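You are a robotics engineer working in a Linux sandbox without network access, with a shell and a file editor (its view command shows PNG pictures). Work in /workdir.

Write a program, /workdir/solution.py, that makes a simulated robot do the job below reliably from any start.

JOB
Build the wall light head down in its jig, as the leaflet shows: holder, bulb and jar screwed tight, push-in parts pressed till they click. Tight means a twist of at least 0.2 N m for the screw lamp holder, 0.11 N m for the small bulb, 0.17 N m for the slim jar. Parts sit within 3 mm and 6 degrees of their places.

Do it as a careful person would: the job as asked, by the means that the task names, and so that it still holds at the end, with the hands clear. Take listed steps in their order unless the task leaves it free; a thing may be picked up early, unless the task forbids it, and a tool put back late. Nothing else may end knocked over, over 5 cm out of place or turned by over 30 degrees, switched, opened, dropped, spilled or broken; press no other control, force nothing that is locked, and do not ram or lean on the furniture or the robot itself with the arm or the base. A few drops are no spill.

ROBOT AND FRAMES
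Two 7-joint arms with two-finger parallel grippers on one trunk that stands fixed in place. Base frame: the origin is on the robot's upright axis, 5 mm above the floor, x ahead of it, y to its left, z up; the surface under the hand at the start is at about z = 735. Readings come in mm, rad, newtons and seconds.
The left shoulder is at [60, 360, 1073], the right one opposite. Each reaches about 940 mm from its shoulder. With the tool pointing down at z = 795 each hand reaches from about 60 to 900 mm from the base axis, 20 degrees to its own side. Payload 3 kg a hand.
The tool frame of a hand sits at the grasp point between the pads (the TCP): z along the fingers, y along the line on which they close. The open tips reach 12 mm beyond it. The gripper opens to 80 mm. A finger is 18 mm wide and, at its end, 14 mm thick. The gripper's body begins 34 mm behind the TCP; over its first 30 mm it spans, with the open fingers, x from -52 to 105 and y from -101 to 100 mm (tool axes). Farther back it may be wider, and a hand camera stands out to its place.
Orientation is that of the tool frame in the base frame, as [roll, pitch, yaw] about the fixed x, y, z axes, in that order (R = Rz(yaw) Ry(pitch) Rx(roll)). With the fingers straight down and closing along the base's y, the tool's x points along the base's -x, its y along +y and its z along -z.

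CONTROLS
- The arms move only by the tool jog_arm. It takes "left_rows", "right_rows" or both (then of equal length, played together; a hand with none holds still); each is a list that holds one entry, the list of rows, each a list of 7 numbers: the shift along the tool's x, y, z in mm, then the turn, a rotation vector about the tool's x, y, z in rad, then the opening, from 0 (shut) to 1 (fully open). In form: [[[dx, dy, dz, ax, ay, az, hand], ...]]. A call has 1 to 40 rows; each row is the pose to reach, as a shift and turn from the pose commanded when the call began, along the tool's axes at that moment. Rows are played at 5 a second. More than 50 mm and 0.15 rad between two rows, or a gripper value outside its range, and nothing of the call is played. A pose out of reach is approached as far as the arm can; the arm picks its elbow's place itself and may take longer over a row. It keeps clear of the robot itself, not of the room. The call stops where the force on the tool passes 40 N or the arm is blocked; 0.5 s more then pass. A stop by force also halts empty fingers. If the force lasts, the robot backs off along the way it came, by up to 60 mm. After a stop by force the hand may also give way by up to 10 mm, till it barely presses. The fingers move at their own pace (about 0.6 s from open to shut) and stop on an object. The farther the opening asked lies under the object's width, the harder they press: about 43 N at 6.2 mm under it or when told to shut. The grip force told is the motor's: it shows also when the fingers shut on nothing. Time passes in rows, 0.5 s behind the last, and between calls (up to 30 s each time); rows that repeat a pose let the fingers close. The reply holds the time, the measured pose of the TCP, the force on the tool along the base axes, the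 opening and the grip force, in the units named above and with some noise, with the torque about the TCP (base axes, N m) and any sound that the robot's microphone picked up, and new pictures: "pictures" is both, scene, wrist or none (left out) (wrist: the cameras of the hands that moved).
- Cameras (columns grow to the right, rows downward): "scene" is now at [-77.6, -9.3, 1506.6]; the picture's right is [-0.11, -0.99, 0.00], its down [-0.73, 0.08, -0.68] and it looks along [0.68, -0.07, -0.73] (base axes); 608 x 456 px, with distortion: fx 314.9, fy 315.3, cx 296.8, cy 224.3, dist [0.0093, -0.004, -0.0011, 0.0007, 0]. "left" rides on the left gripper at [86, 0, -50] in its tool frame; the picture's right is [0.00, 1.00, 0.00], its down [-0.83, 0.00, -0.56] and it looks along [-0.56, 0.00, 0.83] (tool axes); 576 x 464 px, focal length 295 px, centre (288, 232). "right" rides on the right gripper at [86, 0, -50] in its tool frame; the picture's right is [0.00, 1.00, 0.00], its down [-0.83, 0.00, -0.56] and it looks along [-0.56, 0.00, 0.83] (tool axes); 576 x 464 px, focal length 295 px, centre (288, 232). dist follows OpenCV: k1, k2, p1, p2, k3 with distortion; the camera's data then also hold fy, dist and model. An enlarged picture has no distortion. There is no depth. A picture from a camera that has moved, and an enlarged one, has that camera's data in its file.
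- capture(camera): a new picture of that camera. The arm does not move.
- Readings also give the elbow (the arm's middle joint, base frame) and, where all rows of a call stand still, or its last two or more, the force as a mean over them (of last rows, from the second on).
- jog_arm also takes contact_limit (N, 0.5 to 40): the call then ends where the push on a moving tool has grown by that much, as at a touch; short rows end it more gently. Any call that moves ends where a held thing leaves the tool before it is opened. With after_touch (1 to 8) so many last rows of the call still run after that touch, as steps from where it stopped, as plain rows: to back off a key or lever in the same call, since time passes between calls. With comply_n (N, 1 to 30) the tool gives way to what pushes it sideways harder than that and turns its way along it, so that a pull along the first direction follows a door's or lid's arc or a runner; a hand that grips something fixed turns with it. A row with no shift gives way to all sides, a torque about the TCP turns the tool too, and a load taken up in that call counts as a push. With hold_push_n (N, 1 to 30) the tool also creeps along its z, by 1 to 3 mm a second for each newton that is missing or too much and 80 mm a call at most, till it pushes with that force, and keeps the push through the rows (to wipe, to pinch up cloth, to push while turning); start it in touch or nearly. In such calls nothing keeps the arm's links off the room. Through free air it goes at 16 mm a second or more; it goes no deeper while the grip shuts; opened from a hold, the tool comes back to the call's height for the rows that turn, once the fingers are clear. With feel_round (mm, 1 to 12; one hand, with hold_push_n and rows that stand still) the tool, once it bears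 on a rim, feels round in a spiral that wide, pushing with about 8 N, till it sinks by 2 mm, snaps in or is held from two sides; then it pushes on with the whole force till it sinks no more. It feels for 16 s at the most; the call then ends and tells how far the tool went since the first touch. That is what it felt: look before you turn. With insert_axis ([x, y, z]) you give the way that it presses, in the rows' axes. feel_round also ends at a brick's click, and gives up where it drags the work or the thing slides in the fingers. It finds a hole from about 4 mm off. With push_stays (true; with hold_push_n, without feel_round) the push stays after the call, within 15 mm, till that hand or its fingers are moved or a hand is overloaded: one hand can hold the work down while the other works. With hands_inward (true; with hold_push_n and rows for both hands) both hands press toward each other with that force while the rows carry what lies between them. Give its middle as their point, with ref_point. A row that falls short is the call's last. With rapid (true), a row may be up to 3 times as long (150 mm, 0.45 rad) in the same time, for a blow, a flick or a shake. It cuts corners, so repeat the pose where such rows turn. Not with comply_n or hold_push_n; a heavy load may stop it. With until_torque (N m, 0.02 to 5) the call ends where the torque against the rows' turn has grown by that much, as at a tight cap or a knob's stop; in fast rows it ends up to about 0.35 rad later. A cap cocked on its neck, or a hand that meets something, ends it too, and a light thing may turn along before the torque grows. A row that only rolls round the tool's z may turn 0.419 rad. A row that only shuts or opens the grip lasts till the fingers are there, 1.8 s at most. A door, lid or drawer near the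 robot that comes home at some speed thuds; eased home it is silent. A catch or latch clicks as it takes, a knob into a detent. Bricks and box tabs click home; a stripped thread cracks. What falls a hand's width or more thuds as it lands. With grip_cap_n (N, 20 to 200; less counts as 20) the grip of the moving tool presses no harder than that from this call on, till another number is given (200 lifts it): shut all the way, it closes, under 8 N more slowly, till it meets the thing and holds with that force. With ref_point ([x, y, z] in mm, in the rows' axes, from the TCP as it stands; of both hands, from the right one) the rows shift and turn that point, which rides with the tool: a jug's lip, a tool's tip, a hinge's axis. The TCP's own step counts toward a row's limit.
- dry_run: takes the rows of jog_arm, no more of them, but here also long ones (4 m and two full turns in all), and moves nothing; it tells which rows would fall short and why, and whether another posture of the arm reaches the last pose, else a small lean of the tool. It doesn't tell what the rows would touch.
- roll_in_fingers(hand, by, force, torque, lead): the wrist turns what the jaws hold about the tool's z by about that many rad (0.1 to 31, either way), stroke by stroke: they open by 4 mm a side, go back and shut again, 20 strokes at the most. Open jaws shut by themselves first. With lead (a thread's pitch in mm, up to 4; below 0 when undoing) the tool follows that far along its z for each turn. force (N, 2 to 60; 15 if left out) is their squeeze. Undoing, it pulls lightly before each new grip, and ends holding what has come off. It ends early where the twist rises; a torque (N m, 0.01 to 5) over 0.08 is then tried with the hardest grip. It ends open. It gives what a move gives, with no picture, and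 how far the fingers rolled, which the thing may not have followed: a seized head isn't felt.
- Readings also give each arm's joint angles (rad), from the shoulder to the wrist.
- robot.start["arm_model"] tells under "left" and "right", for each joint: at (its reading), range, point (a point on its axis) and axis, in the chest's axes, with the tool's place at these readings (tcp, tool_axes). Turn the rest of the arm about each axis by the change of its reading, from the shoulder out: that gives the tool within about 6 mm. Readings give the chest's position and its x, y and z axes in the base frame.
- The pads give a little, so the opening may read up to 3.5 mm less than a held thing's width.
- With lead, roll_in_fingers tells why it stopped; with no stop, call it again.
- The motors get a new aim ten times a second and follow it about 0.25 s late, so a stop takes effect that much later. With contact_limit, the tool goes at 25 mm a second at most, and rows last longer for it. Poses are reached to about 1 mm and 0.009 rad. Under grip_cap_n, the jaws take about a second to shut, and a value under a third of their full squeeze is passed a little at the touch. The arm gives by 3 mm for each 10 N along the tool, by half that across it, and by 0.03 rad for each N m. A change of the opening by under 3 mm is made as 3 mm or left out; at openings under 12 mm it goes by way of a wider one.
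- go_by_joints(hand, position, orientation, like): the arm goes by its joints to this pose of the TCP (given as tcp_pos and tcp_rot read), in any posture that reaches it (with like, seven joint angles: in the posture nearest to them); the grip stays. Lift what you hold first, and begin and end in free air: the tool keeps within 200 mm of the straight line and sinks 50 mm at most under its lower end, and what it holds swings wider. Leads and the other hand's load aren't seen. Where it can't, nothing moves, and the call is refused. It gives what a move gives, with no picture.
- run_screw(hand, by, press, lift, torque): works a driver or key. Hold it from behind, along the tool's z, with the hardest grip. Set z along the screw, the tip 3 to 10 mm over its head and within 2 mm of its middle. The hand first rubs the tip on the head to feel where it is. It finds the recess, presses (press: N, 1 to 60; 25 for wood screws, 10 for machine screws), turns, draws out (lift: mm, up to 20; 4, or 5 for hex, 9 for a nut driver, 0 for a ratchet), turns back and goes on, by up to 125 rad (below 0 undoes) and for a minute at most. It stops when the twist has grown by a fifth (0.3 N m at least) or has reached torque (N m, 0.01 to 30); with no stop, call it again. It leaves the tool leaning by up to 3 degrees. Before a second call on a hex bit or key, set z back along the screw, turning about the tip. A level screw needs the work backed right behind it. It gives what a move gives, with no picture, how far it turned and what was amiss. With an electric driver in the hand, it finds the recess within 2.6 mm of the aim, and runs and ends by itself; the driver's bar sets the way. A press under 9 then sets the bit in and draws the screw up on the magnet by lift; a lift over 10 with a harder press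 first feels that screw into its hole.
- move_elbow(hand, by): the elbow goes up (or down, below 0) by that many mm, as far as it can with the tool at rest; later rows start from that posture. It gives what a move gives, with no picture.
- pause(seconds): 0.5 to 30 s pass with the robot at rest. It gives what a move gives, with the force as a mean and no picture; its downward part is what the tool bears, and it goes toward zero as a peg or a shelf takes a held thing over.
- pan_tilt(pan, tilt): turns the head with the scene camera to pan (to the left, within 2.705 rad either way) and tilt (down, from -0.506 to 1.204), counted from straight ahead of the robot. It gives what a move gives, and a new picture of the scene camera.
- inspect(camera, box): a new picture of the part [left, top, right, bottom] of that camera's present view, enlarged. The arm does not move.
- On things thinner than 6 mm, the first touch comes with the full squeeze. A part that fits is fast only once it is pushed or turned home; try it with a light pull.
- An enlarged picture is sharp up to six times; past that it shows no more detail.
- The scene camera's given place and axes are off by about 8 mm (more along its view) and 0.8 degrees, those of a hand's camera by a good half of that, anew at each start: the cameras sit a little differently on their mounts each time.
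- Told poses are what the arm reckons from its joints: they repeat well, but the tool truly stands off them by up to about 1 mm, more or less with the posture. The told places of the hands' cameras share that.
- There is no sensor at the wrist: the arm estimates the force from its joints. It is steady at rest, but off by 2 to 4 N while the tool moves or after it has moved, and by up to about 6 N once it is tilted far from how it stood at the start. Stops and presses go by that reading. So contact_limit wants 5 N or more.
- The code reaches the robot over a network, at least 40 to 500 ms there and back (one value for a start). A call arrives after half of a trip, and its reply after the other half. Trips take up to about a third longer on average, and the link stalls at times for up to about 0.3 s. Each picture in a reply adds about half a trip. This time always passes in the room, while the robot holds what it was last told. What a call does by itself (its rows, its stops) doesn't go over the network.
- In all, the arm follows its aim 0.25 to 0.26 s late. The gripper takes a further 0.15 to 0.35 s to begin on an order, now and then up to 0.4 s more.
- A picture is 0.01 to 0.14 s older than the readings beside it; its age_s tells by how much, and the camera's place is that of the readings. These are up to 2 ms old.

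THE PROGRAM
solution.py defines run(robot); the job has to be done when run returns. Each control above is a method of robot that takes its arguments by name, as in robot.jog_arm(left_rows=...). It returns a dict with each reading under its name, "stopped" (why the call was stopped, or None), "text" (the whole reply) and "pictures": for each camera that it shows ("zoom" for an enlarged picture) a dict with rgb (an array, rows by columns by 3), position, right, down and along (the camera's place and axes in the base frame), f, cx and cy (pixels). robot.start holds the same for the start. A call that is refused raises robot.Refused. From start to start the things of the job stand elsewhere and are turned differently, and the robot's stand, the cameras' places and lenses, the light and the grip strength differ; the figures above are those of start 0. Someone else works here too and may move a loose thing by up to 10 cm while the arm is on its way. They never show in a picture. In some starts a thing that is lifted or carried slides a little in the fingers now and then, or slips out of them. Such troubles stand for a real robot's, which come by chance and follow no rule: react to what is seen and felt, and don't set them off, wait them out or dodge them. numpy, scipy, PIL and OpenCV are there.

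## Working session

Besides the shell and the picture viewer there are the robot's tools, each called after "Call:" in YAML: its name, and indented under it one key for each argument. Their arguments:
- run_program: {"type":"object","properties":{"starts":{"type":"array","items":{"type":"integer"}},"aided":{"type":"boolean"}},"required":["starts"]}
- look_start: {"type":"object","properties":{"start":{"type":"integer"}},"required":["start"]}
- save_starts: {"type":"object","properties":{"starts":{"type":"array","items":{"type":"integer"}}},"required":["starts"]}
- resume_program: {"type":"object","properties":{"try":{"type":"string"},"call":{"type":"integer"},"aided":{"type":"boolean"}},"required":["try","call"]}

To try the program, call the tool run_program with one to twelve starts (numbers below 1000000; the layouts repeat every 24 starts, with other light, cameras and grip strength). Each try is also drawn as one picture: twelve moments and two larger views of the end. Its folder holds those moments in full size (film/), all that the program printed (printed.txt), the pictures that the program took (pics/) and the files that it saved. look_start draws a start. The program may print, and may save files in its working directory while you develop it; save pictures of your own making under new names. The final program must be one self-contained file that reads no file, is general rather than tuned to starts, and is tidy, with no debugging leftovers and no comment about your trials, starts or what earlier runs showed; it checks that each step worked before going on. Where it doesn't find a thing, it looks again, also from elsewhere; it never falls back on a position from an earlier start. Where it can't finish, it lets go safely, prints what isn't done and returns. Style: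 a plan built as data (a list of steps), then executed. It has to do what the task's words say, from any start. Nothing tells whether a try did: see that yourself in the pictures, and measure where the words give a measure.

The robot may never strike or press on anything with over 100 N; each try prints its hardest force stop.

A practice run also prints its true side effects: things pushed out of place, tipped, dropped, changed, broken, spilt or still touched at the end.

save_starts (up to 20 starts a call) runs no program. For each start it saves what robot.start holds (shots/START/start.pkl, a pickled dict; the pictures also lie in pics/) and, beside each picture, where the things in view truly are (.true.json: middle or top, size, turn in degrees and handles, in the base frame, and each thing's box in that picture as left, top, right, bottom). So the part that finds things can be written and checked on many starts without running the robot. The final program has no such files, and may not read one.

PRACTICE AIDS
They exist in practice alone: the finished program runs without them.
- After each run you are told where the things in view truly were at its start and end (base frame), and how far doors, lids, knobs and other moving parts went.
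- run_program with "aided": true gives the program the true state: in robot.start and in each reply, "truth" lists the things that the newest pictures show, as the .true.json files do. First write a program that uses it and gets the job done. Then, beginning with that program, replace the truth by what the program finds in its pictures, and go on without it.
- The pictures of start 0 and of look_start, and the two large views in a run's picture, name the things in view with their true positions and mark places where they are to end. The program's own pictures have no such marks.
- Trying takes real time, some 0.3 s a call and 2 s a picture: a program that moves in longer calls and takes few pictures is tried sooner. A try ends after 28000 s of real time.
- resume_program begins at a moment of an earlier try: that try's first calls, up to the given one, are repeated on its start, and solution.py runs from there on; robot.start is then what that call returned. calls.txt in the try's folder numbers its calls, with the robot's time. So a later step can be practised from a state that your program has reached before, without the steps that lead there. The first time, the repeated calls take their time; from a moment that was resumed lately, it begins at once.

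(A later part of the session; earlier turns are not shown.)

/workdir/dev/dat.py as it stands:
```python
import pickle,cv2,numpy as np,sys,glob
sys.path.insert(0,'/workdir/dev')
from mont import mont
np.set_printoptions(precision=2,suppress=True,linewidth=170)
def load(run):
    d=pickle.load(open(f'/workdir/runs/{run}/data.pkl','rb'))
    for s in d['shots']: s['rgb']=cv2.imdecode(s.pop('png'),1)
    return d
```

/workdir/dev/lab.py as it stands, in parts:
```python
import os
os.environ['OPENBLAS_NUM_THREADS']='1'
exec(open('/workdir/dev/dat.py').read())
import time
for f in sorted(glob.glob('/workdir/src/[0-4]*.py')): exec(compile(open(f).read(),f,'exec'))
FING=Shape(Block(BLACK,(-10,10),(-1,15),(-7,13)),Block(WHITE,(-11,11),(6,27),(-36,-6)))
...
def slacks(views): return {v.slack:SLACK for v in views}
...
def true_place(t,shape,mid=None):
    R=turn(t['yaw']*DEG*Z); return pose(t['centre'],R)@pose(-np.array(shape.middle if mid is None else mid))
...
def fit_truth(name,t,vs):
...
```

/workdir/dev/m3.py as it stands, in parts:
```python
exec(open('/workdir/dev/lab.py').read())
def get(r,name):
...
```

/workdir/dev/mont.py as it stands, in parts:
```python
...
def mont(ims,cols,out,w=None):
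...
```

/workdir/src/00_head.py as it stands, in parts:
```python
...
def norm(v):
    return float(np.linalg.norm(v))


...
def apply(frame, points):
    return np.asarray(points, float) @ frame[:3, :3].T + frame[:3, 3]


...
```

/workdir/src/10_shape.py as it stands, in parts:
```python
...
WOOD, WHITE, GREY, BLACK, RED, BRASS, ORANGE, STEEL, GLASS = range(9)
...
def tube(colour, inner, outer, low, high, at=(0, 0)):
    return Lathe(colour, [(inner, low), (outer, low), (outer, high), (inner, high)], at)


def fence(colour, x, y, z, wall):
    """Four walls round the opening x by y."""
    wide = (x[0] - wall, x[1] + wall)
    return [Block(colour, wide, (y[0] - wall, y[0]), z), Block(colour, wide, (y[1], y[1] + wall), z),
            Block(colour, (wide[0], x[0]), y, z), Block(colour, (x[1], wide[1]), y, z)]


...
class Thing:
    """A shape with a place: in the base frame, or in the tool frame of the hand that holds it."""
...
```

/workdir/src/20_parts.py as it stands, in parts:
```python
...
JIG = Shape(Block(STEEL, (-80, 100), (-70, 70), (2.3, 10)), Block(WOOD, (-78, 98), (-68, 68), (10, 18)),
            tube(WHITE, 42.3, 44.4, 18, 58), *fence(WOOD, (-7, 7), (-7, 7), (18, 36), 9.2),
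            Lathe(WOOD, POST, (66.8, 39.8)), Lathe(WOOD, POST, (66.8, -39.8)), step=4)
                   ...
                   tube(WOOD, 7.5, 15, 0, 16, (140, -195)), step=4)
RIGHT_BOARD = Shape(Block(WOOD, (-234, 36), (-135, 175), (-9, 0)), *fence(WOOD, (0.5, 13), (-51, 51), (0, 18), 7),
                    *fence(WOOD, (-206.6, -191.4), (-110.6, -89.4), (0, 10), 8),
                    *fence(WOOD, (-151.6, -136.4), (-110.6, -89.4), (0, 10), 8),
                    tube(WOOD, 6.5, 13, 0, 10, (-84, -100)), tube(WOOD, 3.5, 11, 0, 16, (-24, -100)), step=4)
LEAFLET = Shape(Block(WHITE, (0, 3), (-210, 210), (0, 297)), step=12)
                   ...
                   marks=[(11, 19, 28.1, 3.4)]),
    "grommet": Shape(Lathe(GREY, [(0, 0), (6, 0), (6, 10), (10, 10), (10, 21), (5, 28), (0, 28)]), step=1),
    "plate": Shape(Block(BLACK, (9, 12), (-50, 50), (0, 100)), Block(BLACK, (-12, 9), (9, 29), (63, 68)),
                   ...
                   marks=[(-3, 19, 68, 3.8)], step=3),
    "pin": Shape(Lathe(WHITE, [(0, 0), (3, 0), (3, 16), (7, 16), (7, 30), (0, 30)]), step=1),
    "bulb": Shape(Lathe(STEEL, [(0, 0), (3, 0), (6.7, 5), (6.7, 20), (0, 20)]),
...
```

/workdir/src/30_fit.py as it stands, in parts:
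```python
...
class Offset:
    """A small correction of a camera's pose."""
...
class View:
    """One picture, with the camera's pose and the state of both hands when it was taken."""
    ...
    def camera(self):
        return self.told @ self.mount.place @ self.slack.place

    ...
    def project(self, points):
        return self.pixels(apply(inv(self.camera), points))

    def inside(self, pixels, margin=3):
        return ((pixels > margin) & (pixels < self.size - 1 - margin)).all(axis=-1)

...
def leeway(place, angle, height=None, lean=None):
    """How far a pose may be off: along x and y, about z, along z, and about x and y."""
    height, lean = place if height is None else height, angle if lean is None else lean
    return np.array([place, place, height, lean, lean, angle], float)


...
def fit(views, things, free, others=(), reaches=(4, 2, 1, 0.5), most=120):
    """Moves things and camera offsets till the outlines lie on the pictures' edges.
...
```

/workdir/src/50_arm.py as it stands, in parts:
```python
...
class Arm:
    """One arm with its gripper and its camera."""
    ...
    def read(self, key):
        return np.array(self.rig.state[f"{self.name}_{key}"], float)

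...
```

Call:
run_program:
  starts: [0,1,2,3,4,5,6,7,8,9,10,11]
  aided: true

```text
start 0: the program ran to its end; ended at 66 s after 72 calls; force stops 0; side effects: none; picture: runs/010_start0/film.png
truly, at the start (base frame, mm): lamp jig middle [643.0, 19.0, 784.0], turned 43.0 degrees; cone hood middle [739.0, 346.0, 819.0], turned -89.0 degrees; centring disc middle [839.0, 170.0, 751.0], turned -51.0 degrees; centring disc middle [648.0, 199.0, 754.0], turned -89.0 degrees; spacer tube middle [580.0, 285.0, 766.0], turned -149.0 degrees; drilled lid middle [611.0, 372.0, 752.0], turned -89.0 degrees; sealing sleeve middle [536.0, 353.0, 755.0], turned -69.0 degrees; bracket pipe middle [831.0, -289.0, 799.0], turned 39.0 degrees; wall plate middle [653.0, -406.0, 794.0], turned -89.0 degrees; screw lamp holder middle [533.0, 405.0, 758.0], turned -160.0 degrees; small bulb middle [510.0, 221.0, 759.0], turned 107.0 degrees; slim jar middle [845.0, -430.0, 766.0], turned 56.0 degrees; trim collar middle [644.0, -230.0, 757.0], turned -89.0 degrees; lever connector middle [547.0, -210.0, 761.0], turned -89.0 degrees; lever connector middle [522.0, -429.0, 751.0], turned 153.0 degrees; bracket cover middle [656.0, -336.0, 764.0], turned -89.0 degrees
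truly, at the end (base frame, mm): lamp jig middle [643.0, 19.0, 784.0], turned 43.0 degrees; cone hood middle [739.0, 346.0, 819.0], turned -89.0 degrees; centring disc middle [839.0, 170.0, 751.0], turned -51.0 degrees; centring disc middle [648.0, 199.0, 754.0], turned -89.0 degrees; spacer tube middle [580.0, 285.0, 766.0], turned -149.0 degrees; drilled lid middle [611.0, 372.0, 752.0], turned -89.0 degrees; sealing sleeve middle [536.0, 353.0, 755.0], turned -69.0 degrees; bracket pipe middle [831.0, -289.0, 799.0], turned 39.0 degrees; wall plate middle [653.0, -406.0, 794.0], turned -89.0 degrees; screw lamp holder middle [533.0, 405.0, 758.0], turned -160.0 degrees; small bulb middle [510.0, 221.0, 759.0], turned 107.0 degrees; slim jar middle [845.0, -430.0, 766.0], turned 56.0 degrees; trim collar middle [644.0, -230.0, 757.0], turned -89.0 degrees; lever connector middle [547.0, -210.0, 761.0], turned -89.0 degrees; lever connector middle [522.0, -429.0, 751.0], turned 153.0 degrees; bracket cover middle [656.0, -336.0, 764.0], turned -89.0 degrees
the left hand cannot reach there [674.  19. 978.]
the right hand cannot reach there [674.  19. 981.]
14 66.0

start 1: the program ran to its end; ended at 68 s after 82 calls; force stops 0; side effects: none; picture: runs/010_start1/film.png
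truly, at the start (base frame, mm): lamp jig middle [569.0, -39.0, 796.0], turned -88.0 degrees; cone hood middle [618.0, 320.0, 831.0], turned -88.0 degrees; centring disc middle [721.0, 188.0, 763.0], turned -133.0 degrees; centring disc middle [577.0, 170.0, 766.0], turned 68.0 degrees; spacer tube middle [432.0, 214.0, 778.0], turned 78.0 degrees; drilled lid middle [454.0, 381.0, 764.0], turned 72.0 degrees; sealing sleeve middle [423.0, 256.0, 767.0], turned -88.0 degrees; bracket pipe middle [669.0, -274.0, 811.0], turned -176.0 degrees; wall plate middle [557.0, -454.0, 806.0], turned -87.0 degrees; screw lamp holder middle [367.0, 331.0, 766.0], turned -116.0 degrees; small bulb middle [420.0, 51.0, 763.0], turned 88.0 degrees; slim jar middle [413.0, -480.0, 780.0], turned 125.0 degrees; trim collar middle [695.0, -453.0, 769.0], turned -179.0 degrees; lever connector middle [560.0, -271.0, 763.0], turned -11.0 degrees; lever connector middle [483.0, -214.0, 760.0], turned 93.0 degrees; bracket cover middle [559.0, -342.0, 776.0], turned 13.0 degrees
truly, at the end (base frame, mm): lamp jig middle [569.0, -39.0, 796.0], turned -88.0 degrees; cone hood middle [618.0, 320.0, 831.0], turned -88.0 degrees; centring disc middle [721.0, 188.0, 763.0], turned -133.0 degrees; centring disc middle [577.0, 170.0, 766.0], turned 68.0 degrees; spacer tube middle [432.0, 214.0, 778.0], turned 78.0 degrees; drilled lid middle [454.0, 381.0, 764.0], turned 72.0 degrees; sealing sleeve middle [423.0, 256.0, 767.0], turned -88.0 degrees; bracket pipe middle [669.0, -274.0, 811.0], turned -176.0 degrees; wall plate middle [557.0, -454.0, 806.0], turned -87.0 degrees; screw lamp holder middle [367.0, 331.0, 766.0], turned -116.0 degrees; small bulb middle [420.0, 51.0, 763.0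], turned 88.0 degrees; slim jar middle [413.0, -480.0, 780.0], turned 125.0 degrees; trim collar middle [695.0, -453.0, 769.0], turned -179.0 degrees; lever connector middle [560.0, -271.0, 763.0], turned -11.0 degrees; lever connector middle [483.0, -214.0, 760.0], turned 93.0 degrees; bracket cover middle [559.0, -342.0, 776.0], turned 13.0 degrees
16 68.3

start 2: the program ran to its end; ended at 81 s after 82 calls; force stops 0; side effects: none; picture: runs/010_start2/film.png
truly, at the start (base frame, mm): lamp jig middle [557.0, -106.0, 791.0], turned -70.0 degrees; cone hood middle [671.0, 263.0, 826.0], turned -89.0 degrees; centring disc middle [739.0, 95.0, 761.0], turned 52.0 degrees; centring disc middle [580.0, 116.0, 761.0], turned -89.0 degrees; spacer tube middle [556.0, 188.0, 773.0], turned 76.0 degrees; drilled lid middle [483.0, 293.0, 759.0], turned -119.0 degrees; sealing sleeve middle [488.0, 200.0, 762.0], turned -22.0 degrees; bracket pipe middle [663.0, -326.0, 806.0], turned -121.0 degrees; wall plate middle [516.0, -485.0, 801.0], turned -93.0 degrees; screw lamp holder middle [439.0, 129.0, 764.0], turned 26.0 degrees; small bulb middle [507.0, -3.0, 758.0], turned 111.0 degrees; slim jar middle [681.0, -482.0, 777.0], turned -63.0 degrees; trim collar middle [520.0, -309.0, 764.0], turned -93.0 degrees; lever connector middle [431.0, -494.0, 758.0], turned -7.0 degrees; lever connector middle [438.0, -424.0, 758.0], turned -24.0 degrees; bracket cover middle [530.0, -405.0, 771.0], turned 96.0 degrees
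truly, at the end (base frame, mm): lamp jig middle [557.0, -106.0, 791.0], turned -70.0 degrees; cone hood middle [671.0, 263.0, 826.0], turned -89.0 degrees; centring disc middle [739.0, 95.0, 761.0], turned 52.0 degrees; centring disc middle [580.0, 116.0, 761.0], turned -89.0 degrees; spacer tube middle [556.0, 188.0, 773.0], turned 76.0 degrees; drilled lid middle [483.0, 293.0, 759.0], turned -119.0 degrees; sealing sleeve middle [488.0, 200.0, 762.0], turned -22.0 degrees; bracket pipe middle [663.0, -326.0, 806.0], turned -121.0 degrees; wall plate middle [516.0, -485.0, 801.0], turned -93.0 degrees; screw lamp holder middle [439.0, 129.0, 764.0], turned 26.0 degrees; small bulb middle [507.0, -3.0, 758.0], turned 111.0 degrees; slim jar middle [681.0, -482.0, 777.0], turned -63.0 degrees; trim collar middle [520.0, -309.0, 764.0], turned -93.0 degrees; lever connector middle [431.0, -494.0, 758.0], turned -7.0 degrees; lever connector middle [438.0, -424.0, 758.0], turned -24.0 degrees; bracket cover middle [530.0, -405.0, 771.0], turned 96.0 degrees
16 80.5

start 3: the program ran to its end; ended at 58 s after 82 calls; force stops 0; side effects: none; picture: runs/010_start3/film.png
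truly, at the start (base frame, mm): lamp jig middle [576.0, -8.0, 794.0], turned -85.0 degrees; cone hood middle [609.0, 352.0, 829.0], turned -85.0 degrees; centring disc middle [689.0, 153.0, 763.0], turned 83.0 degrees; centring disc middle [565.0, 204.0, 764.0], turned -155.0 degrees; spacer tube middle [386.0, 253.0, 776.0], turned -20.0 degrees; drilled lid middle [465.0, 367.0, 762.0], turned -95.0 degrees; sealing sleeve middle [434.0, 277.0, 765.0], turned -81.0 degrees; bracket pipe middle [737.0, -248.0, 809.0], turned -121.0 degrees; wall plate middle [567.0, -404.0, 804.0], turned -85.0 degrees; screw lamp holder middle [453.0, 210.0, 768.0], turned -61.0 degrees; small bulb middle [376.0, 129.0, 759.0], turned -147.0 degrees; slim jar middle [763.0, -362.0, 776.0], turned 72.0 degrees; trim collar middle [549.0, -203.0, 767.0], turned -100.0 degrees; lever connector middle [470.0, -296.0, 761.0], turned -5.0 degrees; lever connector middle [439.0, -168.0, 757.0], turned 95.0 degrees; bracket cover middle [566.0, -333.0, 774.0], turned -85.0 degrees
truly, at the end (base frame, mm): lamp jig middle [576.0, -8.0, 794.0], turned -85.0 degrees; cone hood middle [609.0, 352.0, 829.0], turned -85.0 degrees; centring disc middle [689.0, 153.0, 763.0], turned 83.0 degrees; centring disc middle [565.0, 204.0, 764.0], turned -155.0 degrees; spacer tube middle [386.0, 253.0, 776.0], turned -20.0 degrees; drilled lid middle [465.0, 367.0, 762.0], turned -95.0 degrees; sealing sleeve middle [434.0, 277.0, 765.0], turned -81.0 degrees; bracket pipe middle [737.0, -248.0, 809.0], turned -121.0 degrees; wall plate middle [567.0, -404.0, 804.0], turned -85.0 degrees; screw lamp holder middle [453.0, 210.0, 768.0], turned -61.0 degrees; small bulb middle [376.0, 129.0, 759.0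], turned -147.0 degrees; slim jar middle [763.0, -362.0, 776.0], turned 72.0 degrees; trim collar middle [549.0, -203.0, 767.0], turned -100.0 degrees; lever connector middle [470.0, -296.0, 761.0], turned -5.0 degrees; lever connector middle [439.0, -168.0, 757.0], turned 95.0 degrees; bracket cover middle [566.0, -333.0, 774.0], turned -85.0 degrees
16 57.7

start 4: the program ran to its end; ended at 91 s after 82 calls; force stops 0; side effects: none; picture: runs/010_start4/film.png
truly, at the start (base frame, mm): lamp jig middle [544.0, -82.0, 795.0], turned -149.0 degrees; cone hood middle [571.0, 286.0, 830.0], turned -93.0 degrees; centring disc middle [592.0, 90.0, 765.0], turned -165.0 degrees; centring disc middle [468.0, 147.0, 765.0], turned -93.0 degrees; spacer tube middle [474.0, 252.0, 777.0], turned -28.0 degrees; drilled lid middle [438.0, 378.0, 760.0], turned 12.0 degrees; sealing sleeve middle [337.0, 267.0, 766.0], turned 67.0 degrees; bracket pipe middle [589.0, -273.0, 810.0], turned -169.0 degrees; wall plate middle [425.0, -456.0, 805.0], turned -93.0 degrees; screw lamp holder middle [437.0, 313.0, 769.0], turned -122.0 degrees; small bulb middle [336.0, 122.0, 771.0], turned -161.0 degrees; slim jar middle [427.0, -379.0, 781.0], turned 33.0 degrees; trim collar middle [430.0, -280.0, 768.0], turned -93.0 degrees; lever connector middle [287.0, -279.0, 757.0], turned -177.0 degrees; lever connector middle [309.0, -225.0, 762.0], turned 170.0 degrees; bracket cover middle [286.0, -487.0, 771.0], turned -2.0 degrees
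truly, at the end (base frame, mm): lamp jig middle [544.0, -82.0, 795.0], turned -149.0 degrees; cone hood middle [571.0, 286.0, 830.0], turned -93.0 degrees; centring disc middle [592.0, 90.0, 765.0], turned -165.0 degrees; centring disc middle [468.0, 147.0, 765.0], turned -93.0 degrees; spacer tube middle [474.0, 252.0, 777.0], turned -28.0 degrees; drilled lid middle [438.0, 378.0, 760.0], turned 12.0 degrees; sealing sleeve middle [337.0, 267.0, 766.0], turned 67.0 degrees; bracket pipe middle [589.0, -273.0, 810.0], turned -169.0 degrees; wall plate middle [425.0, -456.0, 805.0], turned -93.0 degrees; screw lamp holder middle [437.0, 313.0, 769.0], turned -122.0 degrees; small bulb middle [336.0, 122.0, 771.0], turned -161.0 degrees; slim jar middle [427.0, -379.0, 781.0], turned 33.0 degrees; trim collar middle [430.0, -280.0, 768.0], turned -93.0 degrees; lever connector middle [287.0, -279.0, 757.0], turned -177.0 degrees; lever connector middle [309.0, -225.0, 762.0], turned 170.0 degrees; bracket cover middle [286.0, -487.0, 771.0], turned -2.0 degrees
16 91.2

start 5: the program ran to its end; ended at 83 s after 72 calls; force stops 0; side effects: none; picture: runs/010_start5/film.png
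truly, at the start (base frame, mm): lamp jig middle [654.0, 51.0, 795.0], turned -94.0 degrees; cone hood middle [739.0, 403.0, 830.0], turned -94.0 degrees; centring disc middle [826.0, 194.0, 762.0], turned 175.0 degrees; centring disc middle [624.0, 276.0, 765.0], turned 81.0 degrees; spacer tube middle [632.0, 426.0, 777.0], turned -23.0 degrees; drilled lid middle [497.0, 430.0, 761.0], turned 68.0 degrees; sealing sleeve middle [539.0, 358.0, 766.0], turned -94.0 degrees; bracket pipe middle [753.0, -146.0, 810.0], turned 73.0 degrees; wall plate middle [585.0, -326.0, 805.0], turned -99.0 degrees; screw lamp holder middle [546.0, 511.0, 760.0], turned 105.0 degrees; small bulb middle [497.0, 234.0, 771.0], turned 115.0 degrees; slim jar middle [701.0, -322.0, 781.0], turned 23.0 degrees; trim collar middle [577.0, -106.0, 768.0], turned -5.0 degrees; lever connector middle [531.0, -221.0, 762.0], turned 22.0 degrees; lever connector middle [468.0, -140.0, 759.0], turned 171.0 degrees; bracket cover middle [601.0, -258.0, 775.0], turned -99.0 degrees
truly, at the end (base frame, mm): lamp jig middle [654.0, 51.0, 795.0], turned -94.0 degrees; cone hood middle [739.0, 403.0, 830.0], turned -94.0 degrees; centring disc middle [826.0, 194.0, 762.0], turned 175.0 degrees; centring disc middle [624.0, 276.0, 765.0], turned 81.0 degrees; spacer tube middle [632.0, 426.0, 777.0], turned -23.0 degrees; drilled lid middle [497.0, 430.0, 761.0], turned 68.0 degrees; sealing sleeve middle [539.0, 358.0, 766.0], turned -94.0 degrees; bracket pipe middle [753.0, -146.0, 810.0], turned 73.0 degrees; wall plate middle [585.0, -326.0, 805.0], turned -99.0 degrees; screw lamp holder middle [546.0, 511.0, 760.0], turned 105.0 degrees; small bulb middle [497.0, 234.0, 771.0], turned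 115.0 degrees; slim jar middle [701.0, -322.0, 781.0], turned 23.0 degrees; trim collar middle [577.0, -106.0, 768.0], turned -5.0 degrees; lever connector middle [531.0, -221.0, 762.0], turned 22.0 degrees; lever connector middle [468.0, -140.0, 759.0], turned 171.0 degrees; bracket cover middle [601.0, -258.0, 775.0], turned -99.0 degrees
the left hand cannot reach there [684.  51. 989.]
the right hand cannot reach there [685.  51. 992.]
14 82.5

start 6: the program ran to its end; ended at 99 s after 82 calls; force stops 0; side effects: none; picture: runs/010_start6/film.png
truly, at the start (base frame, mm): lamp jig middle [576.0, -36.0, 798.0], turned -143.0 degrees; cone hood middle [606.0, 355.0, 833.0], turned -89.0 degrees; centring disc middle [633.0, 188.0, 768.0], turned 71.0 degrees; centring disc middle [519.0, 231.0, 768.0], turned 97.0 degrees; spacer tube middle [462.0, 345.0, 780.0], turned -115.0 degrees; drilled lid middle [459.0, 408.0, 765.0], turned -87.0 degrees; sealing sleeve middle [410.0, 295.0, 769.0], turned -89.0 degrees; bracket pipe middle [725.0, -248.0, 811.0], turned -20.0 degrees; wall plate middle [537.0, -402.0, 808.0], turned -89.0 degrees; screw lamp holder middle [385.0, 172.0, 771.0], turned 55.0 degrees; small bulb middle [432.0, 242.0, 773.0], turned 10.0 degrees; slim jar middle [678.0, -415.0, 784.0], turned 56.0 degrees; trim collar middle [529.0, -226.0, 770.0], turned -89.0 degrees; lever connector middle [383.0, -236.0, 756.0], turned 10.0 degrees; lever connector middle [593.0, -364.0, 765.0], turned -27.0 degrees; bracket cover middle [405.0, -448.0, 773.0], turned -25.0 degrees
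truly, at the end (base frame, mm): lamp jig middle [576.0, -36.0, 798.0], turned -143.0 degrees; cone hood middle [606.0, 355.0, 833.0], turned -89.0 degrees; centring disc middle [633.0, 188.0, 768.0], turned 71.0 degrees; centring disc middle [519.0, 231.0, 768.0], turned 97.0 degrees; spacer tube middle [462.0, 345.0, 780.0], turned -115.0 degrees; drilled lid middle [459.0, 408.0, 765.0], turned -87.0 degrees; sealing sleeve middle [410.0, 295.0, 769.0], turned -89.0 degrees; bracket pipe middle [725.0, -248.0, 811.0], turned -20.0 degrees; wall plate middle [537.0, -402.0, 808.0], turned -89.0 degrees; screw lamp holder middle [385.0, 172.0, 771.0], turned 55.0 degrees; small bulb middle [432.0, 242.0, 773.0], turned 10.0 degrees; slim jar middle [678.0, -415.0, 784.0], turned 56.0 degrees; trim collar middle [529.0, -226.0, 770.0], turned -89.0 degrees; lever connector middle [383.0, -236.0, 756.0], turned 10.0 degrees; lever connector middle [593.0, -364.0, 765.0], turned -27.0 degrees; bracket cover middle [405.0, -448.0, 773.0], turned -25.0 degrees
16 98.3

start 7: the program ran to its end; ended at 56 s after 72 calls; force stops 0; side effects: none; picture: runs/010_start7/film.png
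truly, at the start (base frame, mm): lamp jig middle [651.0, -6.0, 788.0], turned -19.0 degrees; cone hood middle [660.0, 417.0, 823.0], turned -90.0 degrees; centring disc middle [725.0, 280.0, 758.0], turned -10.0 degrees; centring disc middle [552.0, 228.0, 758.0], turned 168.0 degrees; spacer tube middle [555.0, 316.0, 770.0], turned 3.0 degrees; drilled lid middle [429.0, 213.0, 754.0], turned 179.0 degrees; sealing sleeve middle [442.0, 363.0, 759.0], turned -94.0 degrees; bracket pipe middle [687.0, -233.0, 803.0], turned 177.0 degrees; wall plate middle [542.0, -342.0, 798.0], turned -92.0 degrees; screw lamp holder middle [541.0, 469.0, 762.0], turned -71.0 degrees; small bulb middle [449.0, 486.0, 764.0], turned -30.0 degrees; slim jar middle [528.0, -283.0, 774.0], turned -143.0 degrees; trim collar middle [543.0, -166.0, 761.0], turned -92.0 degrees; lever connector middle [499.0, -387.0, 752.0], turned -92.0 degrees; lever connector middle [667.0, -356.0, 755.0], turned -81.0 degrees; bracket cover middle [418.0, -374.0, 764.0], turned 6.0 degrees
truly, at the end (base frame, mm): lamp jig middle [651.0, -6.0, 788.0], turned -19.0 degrees; cone hood middle [660.0, 417.0, 823.0], turned -90.0 degrees; centring disc middle [725.0, 280.0, 758.0], turned -10.0 degrees; centring disc middle [552.0, 228.0, 758.0], turned 168.0 degrees; spacer tube middle [555.0, 316.0, 770.0], turned 3.0 degrees; drilled lid middle [429.0, 213.0, 754.0], turned 179.0 degrees; sealing sleeve middle [442.0, 363.0, 759.0], turned -94.0 degrees; bracket pipe middle [687.0, -233.0, 803.0], turned 177.0 degrees; wall plate middle [542.0, -342.0, 798.0], turned -92.0 degrees; screw lamp holder middle [541.0, 469.0, 762.0], turned -71.0 degrees; small bulb middle [449.0, 486.0, 764.0],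 turned -30.0 degrees; slim jar middle [528.0, -283.0, 774.0], turned -143.0 degrees; trim collar middle [543.0, -166.0, 761.0], turned -92.0 degrees; lever connector middle [499.0, -387.0, 752.0], turned -92.0 degrees; lever connector middle [667.0, -356.0, 755.0], turned -81.0 degrees; bracket cover middle [418.0, -374.0, 764.0], turned 6.0 degrees
the left hand cannot reach there [681.  -6. 983.]
the right hand cannot reach there [682.  -6. 985.]
14 55.7

start 8: the program ran to its end; ended at 59 s after 62 calls; force stops 0; side effects: none; picture: runs/010_start8/film.png
truly, at the start (base frame, mm): lamp jig middle [746.0, 114.0, 783.0], turned 110.0 degrees; cone hood middle [764.0, 493.0, 818.0], turned -87.0 degrees; centring disc middle [863.0, 310.0, 751.0], turned 85.0 degrees; centring disc middle [689.0, 303.0, 753.0], turned -61.0 degrees; spacer tube middle [637.0, 417.0, 765.0], turned 11.0 degrees; drilled lid middle [636.0, 513.0, 750.0], turned -87.0 degrees; sealing sleeve middle [586.0, 413.0, 754.0], turned -101.0 degrees; bracket pipe middle [774.0, -113.0, 798.0], turned -90.0 degrees; wall plate middle [656.0, -263.0, 793.0], turned -90.0 degrees; screw lamp holder middle [528.0, 547.0, 757.0], turned 24.0 degrees; small bulb middle [583.0, 306.0, 758.0], turned -123.0 degrees; slim jar middle [809.0, -258.0, 769.0], turned -91.0 degrees; trim collar middle [651.0, -86.0, 755.0], turned -90.0 degrees; lever connector middle [743.0, -16.0, 746.0], turned 90.0 degrees; lever connector middle [525.0, -88.0, 750.0], turned -178.0 degrees; bracket cover middle [661.0, -193.0, 763.0], turned -90.0 degrees
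truly, at the end (base frame, mm): lamp jig middle [746.0, 114.0, 783.0], turned 110.0 degrees; cone hood middle [764.0, 493.0, 818.0], turned -87.0 degrees; centring disc middle [863.0, 310.0, 751.0], turned 85.0 degrees; centring disc middle [689.0, 303.0, 753.0], turned -61.0 degrees; spacer tube middle [637.0, 417.0, 765.0], turned 11.0 degrees; drilled lid middle [636.0, 513.0, 750.0], turned -87.0 degrees; sealing sleeve middle [586.0, 413.0, 754.0], turned -101.0 degrees; bracket pipe middle [774.0, -113.0, 798.0], turned -90.0 degrees; wall plate middle [656.0, -263.0, 793.0], turned -90.0 degrees; screw lamp holder middle [528.0, 547.0, 757.0], turned 24.0 degrees; small bulb middle [583.0, 306.0, 758.0], turned -123.0 degrees; slim jar middle [809.0, -258.0, 769.0], turned -91.0 degrees; trim collar middle [651.0, -86.0, 755.0], turned -90.0 degrees; lever connector middle [743.0, -16.0, 746.0], turned 90.0 degrees; lever connector middle [525.0, -88.0, 750.0], turned -178.0 degrees; bracket cover middle [661.0, -193.0, 763.0], turned -90.0 degrees
the left hand cannot reach there [777. 114. 977.]
the right hand cannot reach there [777. 114. 980.]
the right hand cannot reach there [735. 178. 985.]
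the right hand cannot reach there [743. 116. 969.]
12 58.6

start 9: the program ran to its end; ended at 100 s after 82 calls; force stops 0; side effects: none; picture: runs/010_start9/film.png
truly, at the start (base frame, mm): lamp jig middle [585.0, 42.0, 782.0], turned 16.0 degrees; cone hood middle [615.0, 367.0, 817.0], turned -84.0 degrees; centring disc middle [701.0, 239.0, 752.0], turned -19.0 degrees; centring disc middle [536.0, 214.0, 752.0], turned -84.0 degrees; spacer tube middle [406.0, 330.0, 764.0], turned -172.0 degrees; drilled lid middle [486.0, 382.0, 750.0], turned -84.0 degrees; sealing sleeve middle [432.0, 270.0, 753.0], turned -20.0 degrees; bracket pipe middle [726.0, -316.0, 797.0], turned -72.0 degrees; wall plate middle [571.0, -398.0, 792.0], turned -89.0 degrees; screw lamp holder middle [383.0, 365.0, 756.0], turned -37.0 degrees; small bulb middle [357.0, 205.0, 745.0], turned 174.0 degrees; slim jar middle [663.0, -445.0, 766.0], turned -89.0 degrees; trim collar middle [563.0, -222.0, 755.0], turned -89.0 degrees; lever connector middle [500.0, -292.0, 749.0], turned -51.0 degrees; lever connector middle [646.0, -152.0, 746.0], turned 100.0 degrees; bracket cover middle [575.0, -328.0, 762.0], turned -89.0 degrees
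truly, at the end (base frame, mm): lamp jig middle [585.0, 42.0, 782.0], turned 16.0 degrees; cone hood middle [615.0, 367.0, 817.0], turned -84.0 degrees; centring disc middle [701.0, 239.0, 752.0], turned -19.0 degrees; centring disc middle [536.0, 214.0, 752.0], turned -84.0 degrees; spacer tube middle [406.0, 330.0, 764.0], turned -172.0 degrees; drilled lid middle [486.0, 382.0, 750.0], turned -84.0 degrees; sealing sleeve middle [432.0, 270.0, 753.0], turned -20.0 degrees; bracket pipe middle [726.0, -316.0, 797.0], turned -72.0 degrees; wall plate middle [571.0, -398.0, 792.0], turned -89.0 degrees; screw lamp holder middle [383.0, 365.0, 756.0], turned -37.0 degrees; small bulb middle [357.0, 205.0, 745.0], turned 174.0 degrees; slim jar middle [663.0, -445.0, 766.0], turned -89.0 degrees; trim collar middle [563.0, -222.0, 755.0], turned -89.0 degrees; lever connector middle [500.0, -292.0, 749.0], turned -51.0 degrees; lever connector middle [646.0, -152.0, 746.0], turned 100.0 degrees; bracket cover middle [575.0, -328.0, 762.0], turned -89.0 degrees
16 100.0

start 10: the program ran to its end; ended at 78 s after 82 calls; force stops 0; side effects: none; picture: runs/010_start10/film.png
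truly, at the start (base frame, mm): lamp jig middle [541.0, 83.0, 799.0], turned 86.0 degrees; cone hood middle [600.0, 431.0, 834.0], turned -83.0 degrees; centring disc middle [659.0, 279.0, 769.0], turned -47.0 degrees; centring disc middle [516.0, 254.0, 769.0], turned 3.0 degrees; spacer tube middle [519.0, 338.0, 781.0], turned 162.0 degrees; drilled lid middle [464.0, 482.0, 766.0], turned 67.0 degrees; sealing sleeve middle [436.0, 398.0, 770.0], turned -145.0 degrees; bracket pipe middle [730.0, -210.0, 814.0], turned 37.0 degrees; wall plate middle [576.0, -317.0, 809.0], turned -87.0 degrees; screw lamp holder middle [353.0, 418.0, 769.0], turned -175.0 degrees; small bulb middle [372.0, 313.0, 774.0], turned -133.0 degrees; slim jar middle [715.0, -349.0, 784.0], turned -19.0 degrees; trim collar middle [562.0, -132.0, 771.0], turned -3.0 degrees; lever connector middle [429.0, -275.0, 757.0], turned 96.0 degrees; lever connector middle [415.0, -124.0, 760.0], turned -168.0 degrees; bracket cover middle [558.0, -243.0, 779.0], turned 164.0 degrees
truly, at the end (base frame, mm): lamp jig middle [541.0, 83.0, 799.0], turned 86.0 degrees; cone hood middle [600.0, 431.0, 834.0], turned -83.0 degrees; centring disc middle [659.0, 279.0, 769.0], turned -47.0 degrees; centring disc middle [516.0, 254.0, 769.0], turned 3.0 degrees; spacer tube middle [519.0, 338.0, 781.0], turned 162.0 degrees; drilled lid middle [464.0, 482.0, 766.0], turned 67.0 degrees; sealing sleeve middle [436.0, 398.0, 770.0], turned -145.0 degrees; bracket pipe middle [730.0, -210.0, 814.0], turned 37.0 degrees; wall plate middle [576.0, -317.0, 809.0], turned -87.0 degrees; screw lamp holder middle [353.0, 418.0, 769.0], turned -175.0 degrees; small bulb middle [372.0, 313.0, 774.0],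 turned -133.0 degrees; slim jar middle [715.0, -349.0, 784.0], turned -19.0 degrees; trim collar middle [562.0, -132.0, 771.0], turned -3.0 degrees; lever connector middle [429.0, -275.0, 757.0], turned 96.0 degrees; lever connector middle [415.0, -124.0, 760.0], turned -168.0 degrees; bracket cover middle [558.0, -243.0, 779.0], turned 164.0 degrees
16 77.6

start 11: the program ran to its end; ended at 43 s after 62 calls; force stops 0; side effects: none; picture: runs/010_start11/film.png
truly, at the start (base frame, mm): lamp jig middle [717.0, -158.0, 790.0], turned -47.0 degrees; cone hood middle [756.0, 216.0, 826.0], turned -95.0 degrees; centring disc middle [752.0, 32.0, 760.0], turned 87.0 degrees; centring disc middle [624.0, 25.0, 760.0], turned -17.0 degrees; spacer tube middle [555.0, 219.0, 772.0], turned 62.0 degrees; drilled lid middle [631.0, 254.0, 758.0], turned -95.0 degrees; sealing sleeve middle [586.0, 139.0, 761.0], turned -105.0 degrees; bracket pipe middle [742.0, -379.0, 805.0], turned 17.0 degrees; wall plate middle [599.0, -525.0, 800.0], turned -93.0 degrees; screw lamp holder middle [552.0, 267.0, 764.0], turned -60.0 degrees; small bulb middle [513.0, 102.0, 766.0], turned -90.0 degrees; slim jar middle [712.0, -518.0, 776.0], turned 52.0 degrees; trim collar middle [603.0, -349.0, 763.0], turned -93.0 degrees; lever connector middle [445.0, -464.0, 751.0], turned 168.0 degrees; lever connector middle [502.0, -349.0, 767.0], turned 8.0 degrees; bracket cover middle [577.0, -462.0, 770.0], turned 103.0 degrees
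truly, at the end (base frame, mm): lamp jig middle [717.0, -158.0, 790.0], turned -47.0 degrees; cone hood middle [756.0, 216.0, 826.0], turned -95.0 degrees; centring disc middle [752.0, 32.0, 760.0], turned 87.0 degrees; centring disc middle [624.0, 25.0, 760.0], turned -17.0 degrees; spacer tube middle [555.0, 219.0, 772.0], turned 62.0 degrees; drilled lid middle [631.0, 254.0, 758.0], turned -95.0 degrees; sealing sleeve middle [586.0, 139.0, 761.0], turned -105.0 degrees; bracket pipe middle [742.0, -379.0, 805.0], turned 17.0 degrees; wall plate middle [599.0, -525.0, 800.0], turned -93.0 degrees; screw lamp holder middle [552.0, 267.0, 764.0], turned -60.0 degrees; small bulb middle [513.0, 102.0, 766.0], turned -90.0 degrees; slim jar middle [712.0, -518.0, 776.0], turned 52.0 degrees; trim collar middle [603.0, -349.0, 763.0], turned -93.0 degrees; lever connector middle [445.0, -464.0, 751.0], turned 168.0 degrees; lever connector middle [502.0, -349.0, 767.0], turned 8.0 degrees; bracket cover middle [577.0, -462.0, 770.0], turned 103.0 degrees
the left hand cannot reach there [ 747. -158.  985.]
the left hand cannot reach there [ 707. -222.  989.]
the left hand cannot reach there [ 714. -159.  973.]
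the right hand cannot reach there [ 748. -158.  987.]
12 43.3
```

```bash
cd /workdir && cat > dev/lab2.py <<'E'
import os
os.environ['OPENBLAS_NUM_THREADS']='1'
_s=open('/workdir/dev/lab.py').read().replace("[0-4]*.py","[0-9]*.py")
exec(_s)
class FakeArm:
    def __init__(s,n): s.name=n
    hand=Arm.hand
def survey_views(run):
    d=load(run); M={h:Offset() for h in('left','right')}; V=[]
    for i,s in enumerate(d['shots']):
        T=s['told']; p=dict(rgb=s['rgb'],position=T[:3,3],right=T[:3,0],down=T[:3,1],along=T[:3,2],f=s['f'],cx=s['centre'][0]+.5,cy=s['centre'][1]+.5)
        v=View(p,M[s['hand']],Offset(),s['tools'],[t for h,w in s['widths'].items() for t in FakeArm(h).hand(w)]); v.tag=s['tag']; v.hand=s['hand']; v.i=i; V.append(v)
    return d,V,M
E
cat > /tmp/a.py <<'E'
exec(open('/workdir/dev/lab2.py').read())
d,V,M=survey_views('010_start4')
mont([np.ascontiguousarray(v.rgb[::-1,::-1,::-1]) for v in V if v.tag in 'ABC'],3,'v/a.png',w=640)
E
python3 /tmp/a.py; grep jog runs/010_start9/calls.txt | tr '\n' ' '
```

```text
1 2.6 s jog_arm 2 4.3 s jog_arm 7 9.2 s jog_arm 12 14.1 s jog_arm 17 18.7 s jog_arm 22 24.3 s jog_arm 27 30.5 s jog_arm 32 38.9 s jog_arm 37 44.4 s jog_arm 42 52.2 s jog_arm 47 57.0 s jog_arm 52 61.9 s jog_arm 57 66.8 s jog_arm 62 72.4 s jog_arm 67 78.5 s jog_arm 72 86.8 s jog_arm 77 92.3 s jog_arm 82 100.0 s jog_arm 
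```

View /workdir/v/a.png

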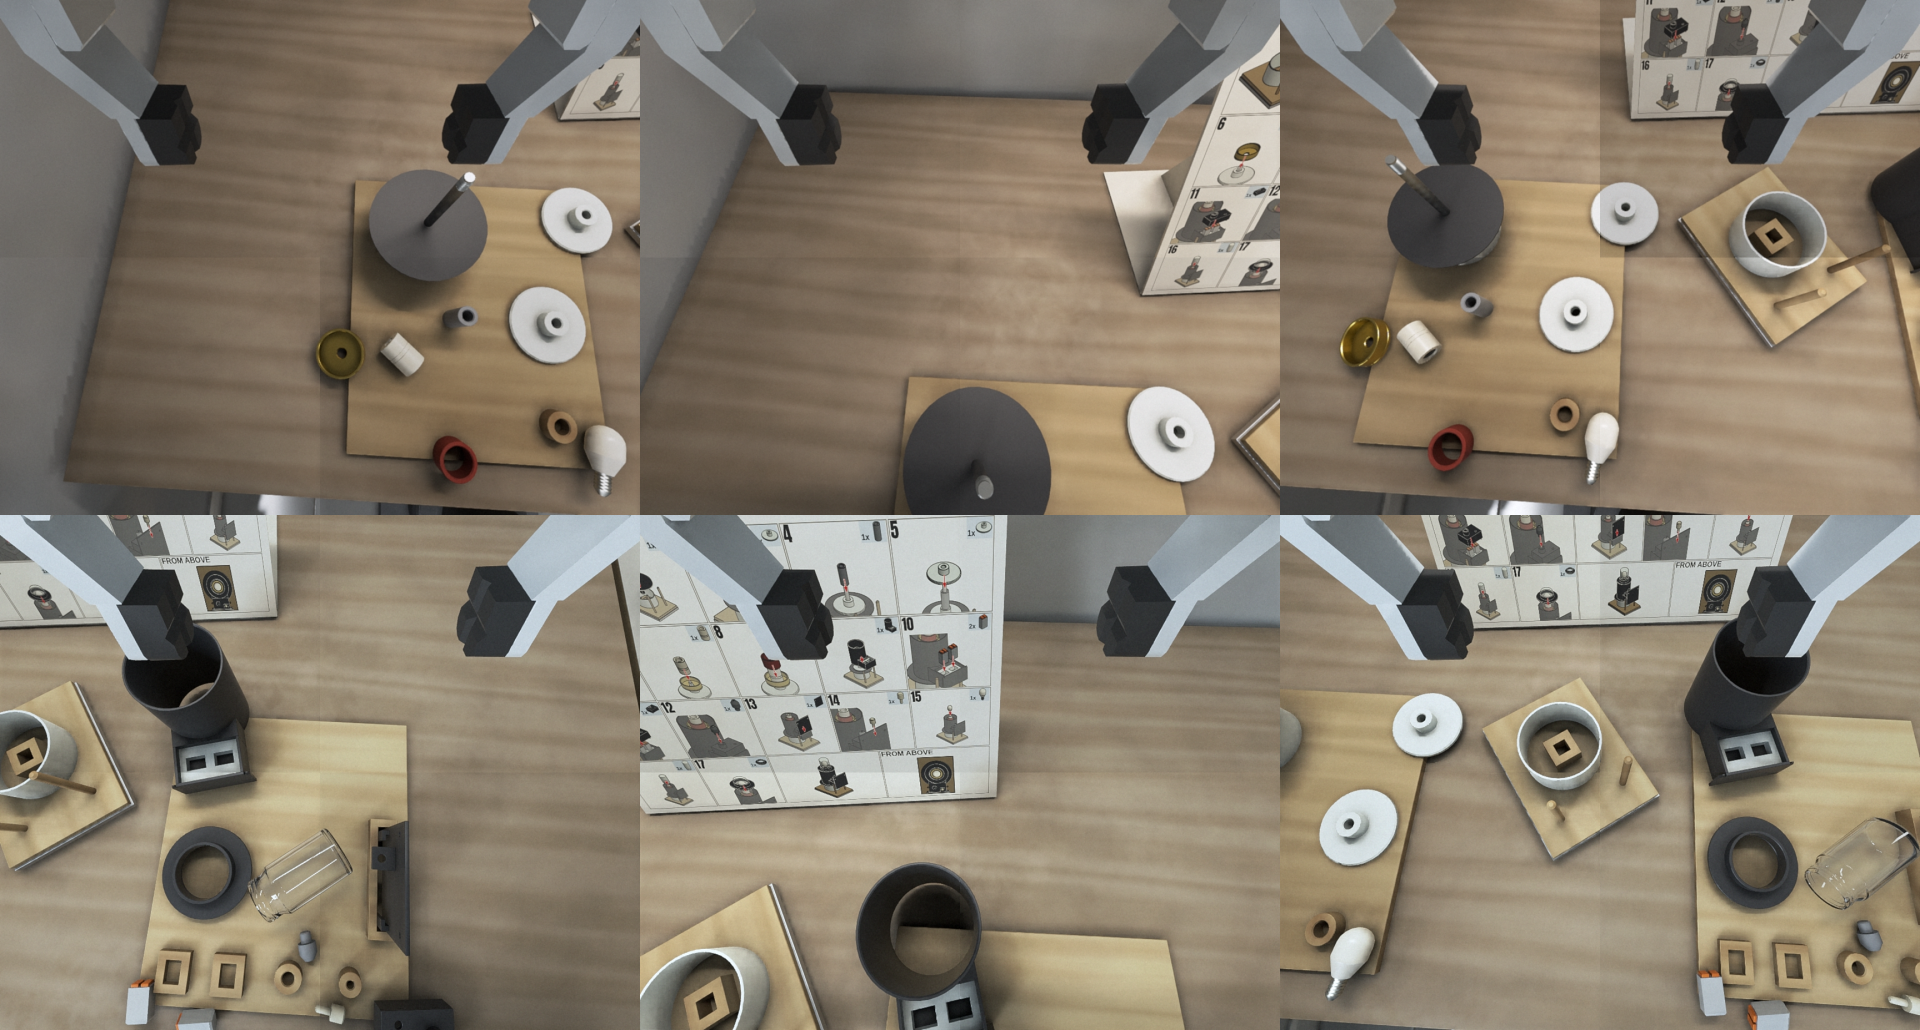

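```bash
cd /workdir && python3 - <<'E'
import re
s=open('src/20_parts.py').read()
s=s.replace('[(0, 0), (6, 0), (6, 10), (10, 10), (10, 21), (5, 28), (0, 28)]','[(0, 0), (4.6, 0), (5.8, 1.2), (5.8, 9), (9, 9), (9, 19), (5, 26), (0, 26)]')
s=s.replace('[(0, 0), (3, 0), (3, 16), (7, 16), (7, 30), (0, 30)]','[(0, 0), (1.8, 0), (3, 1.2), (3, 15), (7, 15), (7, 27), (6, 28), (0, 28)]')
s=s.replace('(-110.6, -89.4)','(-112.4, -91.2)').replace('tube(WOOD, 6.5, 13, 0, 10, (-84, -100))','tube(WOOD, 6.1, 13, 0, 11.3, (-84, -100))').replace('fence(WOOD, (0.5, 13), (-51, 51), (0, 18), 7)','fence(WOOD, (0, 12.7), (-51, 51), (0, 20), 8)')
open('src/20_parts.py','w').write(s)
E
cat > dev/s1.py <<'E'
exec(open('/workdir/dev/lab2.py').read())
out={}
for r in map(int,sys.argv[2:]):
    d,V,M=survey_views(f'010_start{r}')
    jig=Thing('jig',JIG,true_place(d['truth'][0],JIG,(10,0,49)))
    fit(V,[jig],{jig:leeway(5,0.05,5,0.002),**{m:leeway(4,0.01) for m in M.values()}},reaches=(12,8,6,4,3,2))
    s=fit(V,[jig],{jig:leeway(5,0.05,5,0.0002),**{m:leeway(40,0.01) for m in M.values()},**slacks(V)},reaches=(2,1,0.7),most=300)
    print(r,'jig',np.round(s,2),apply(jig.place,(10,0,49))-d['truth'][0]['centre'],end=' ')
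    things=[jig]
    for t in d['truth'][1:]:
        name=[k for k in LONG if LONG[k]==t['name']][0]
        vs=sorted([v for v in V if v.inside(v.project(t['centre']),30)],key=lambda v:norm(v.camera[:3,3]-t['centre']))[:4]
        keep=[v.slack.place for v in vs]
        s,th=fit_truth(name,t,vs); things.append(th); th.share=s
        for v,k in zip(vs,keep): v.slack.place=k
        print(f"{name[:4]}{s:.2f}/{norm(th.middle-t['centre']):.1f}",end=' ')
    print()
    pickle.dump(dict(M={h:m.place for h,m in M.items()},things=[(t.name,t.place,getattr(t,'share',1)) for t in things]),open(f'runs/010_start{r}/fit.pkl','wb'))
E
(python3 dev/s1.py x 0 1 2 3 4 5 > /tmp/o1 &  python3 dev/s1.py x 6 7 8 9 10 11 > /tmp/o2; wait); cat /tmp/o1 /tmp/o2
```

```text
0 jig [0.71] [ 0.84 -0.25  0.08] hood0.80/1.7 disc0.72/1.6 disc0.71/1.3 spac0.77/1.1 lid0.66/1.0 slee0.81/1.4 pipe0.66/0.7 plat0.62/1.4 hold0.77/1.6 bulb0.74/0.6 jar0.10/2.4 coll0.75/0.8 conn0.41/0.8 conn0.63/1.8 cove0.75/1.3 
1 jig [0.76] [-0.15  0.04  0.12] hood0.82/1.7 disc0.74/0.7 disc0.74/1.3 spac0.84/1.5 lid0.80/1.3 slee0.75/1.7 pipe0.66/1.2 plat0.63/1.4 hold0.94/1.4 bulb0.80/1.2 jar0.33/2.1 coll0.75/1.1 conn0.63/1.6 conn0.64/1.4 cove0.77/1.2 
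2 jig [0.73] [0.49 0.1  0.42] hood0.75/1.8 disc0.78/1.8 disc0.68/1.3 spac0.71/1.3 lid0.70/0.6 slee0.82/1.2 pipe0.64/1.3 plat0.58/1.6 hold0.94/0.6 bulb0.82/0.2 jar0.13/1.6 coll0.78/1.0 conn0.17/1.9 conn0.27/1.2 cove0.74/1.4 
3 jig [0.74] [-0.33  0.18  0.4 ] hood0.83/2.1 disc0.76/1.0 disc0.68/1.6 spac0.77/1.5 lid0.72/1.4 slee0.83/1.7 pipe0.58/1.5 plat0.60/1.6 hold0.83/0.9 bulb0.71/0.8 jar0.37/2.0 coll0.81/0.1 conn0.35/2.8 conn0.18/2.2 cove0.77/1.5 
4 jig [0.72] [-0.59  0.92  0.13] hood0.76/3.2 disc0.75/1.8 disc0.69/2.0 spac0.73/2.4 lid0.49/1.4 slee0.71/1.8 pipe0.67/0.5 plat0.60/0.9 hold0.67/2.9 bulb0.25/1.4 jar0.64/0.8 coll0.72/1.1 conn0.48/1.0 conn0.62/1.0 cove0.46/1.1 
5 jig [0.77] [ 1.29 -0.55  1.61] hood0.80/2.9 disc0.75/2.3 disc0.71/1.8 spac0.84/2.5 lid0.73/2.3 slee0.87/2.3 pipe0.69/2.4 plat0.61/2.8 hold0.82/2.2 bulb0.51/0.6 jar0.67/3.5 coll0.74/2.0 conn0.61/2.1 conn0.51/1.1 cove0.76/2.5 
6 jig [0.73] [-0.02 -0.39 -0.16] hood0.82/2.0 disc0.74/1.8 disc0.70/1.3 spac0.74/1.5 lid0.57/0.8 slee0.80/1.8 pipe0.78/1.3 plat0.56/1.0 hold0.83/1.9 bulb0.72/2.3 jar0.59/1.6 coll0.78/0.9 conn0.55/1.2 conn0.14/4.0 cove0.84/1.3 
7 jig [0.74] [-0.05 -0.57 -0.53] hood0.76/1.1 disc0.74/0.5 disc0.74/0.7 spac0.68/0.5 lid0.68/0.9 slee0.83/1.4 pipe0.70/1.5 plat0.59/1.4 hold0.13/0.7 bulb0.54/2.0 jar0.75/1.8 coll0.72/1.3 conn0.17/1.5 conn0.49/2.0 cove0.73/2.1 
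8 jig [0.74] [ 0.21 -0.64 -0.82] hood0.77/0.6 disc0.79/1.2 disc0.79/1.0 spac0.81/0.9 lid0.65/1.4 slee0.84/1.3 pipe0.70/0.8 plat0.52/1.7 hold0.89/0.8 bulb0.82/0.6 jar0.58/1.2 coll0.66/0.4 conn0.18/2.6 conn0.53/0.8 cove0.66/2.3 
9 jig [0.71] [0.92 0.   0.45] hood0.79/1.7 disc0.64/1.7 disc0.60/1.1 spac0.65/0.8 lid0.73/1.8 slee0.68/0.9 pipe0.44/2.5 plat0.45/1.2 hold0.11/2.8 bulb0.91/0.8 jar0.43/2.9 coll0.64/1.8 conn0.27/2.5 conn0.65/2.9 cove0.70/1.9 
10 jig [0.74] [-0.65 -0.12  0.3 ] hood0.78/1.4 disc0.69/1.0 disc0.79/1.1 spac0.75/1.5 lid0.51/1.0 slee0.87/1.6 pipe0.71/0.8 plat0.56/1.4 hold0.90/2.4 bulb0.76/1.8 jar0.51/0.8 coll0.71/1.5 conn0.59/2.5 conn0.65/1.7 cove0.69/1.2 
11 jig [0.75] [0.05 0.42 0.15] hood0.91/0.8 disc0.80/1.8 disc0.75/0.8 spac0.82/1.4 lid0.68/1.5 slee0.85/1.4 pipe0.85/0.3 plat0.58/1.3 hold0.23/2.5 bulb0.39/2.7 jar0.43/1.9 coll0.82/0.7 conn0.68/1.6 conn0.50/0.4 cove0.84/1.1 
```

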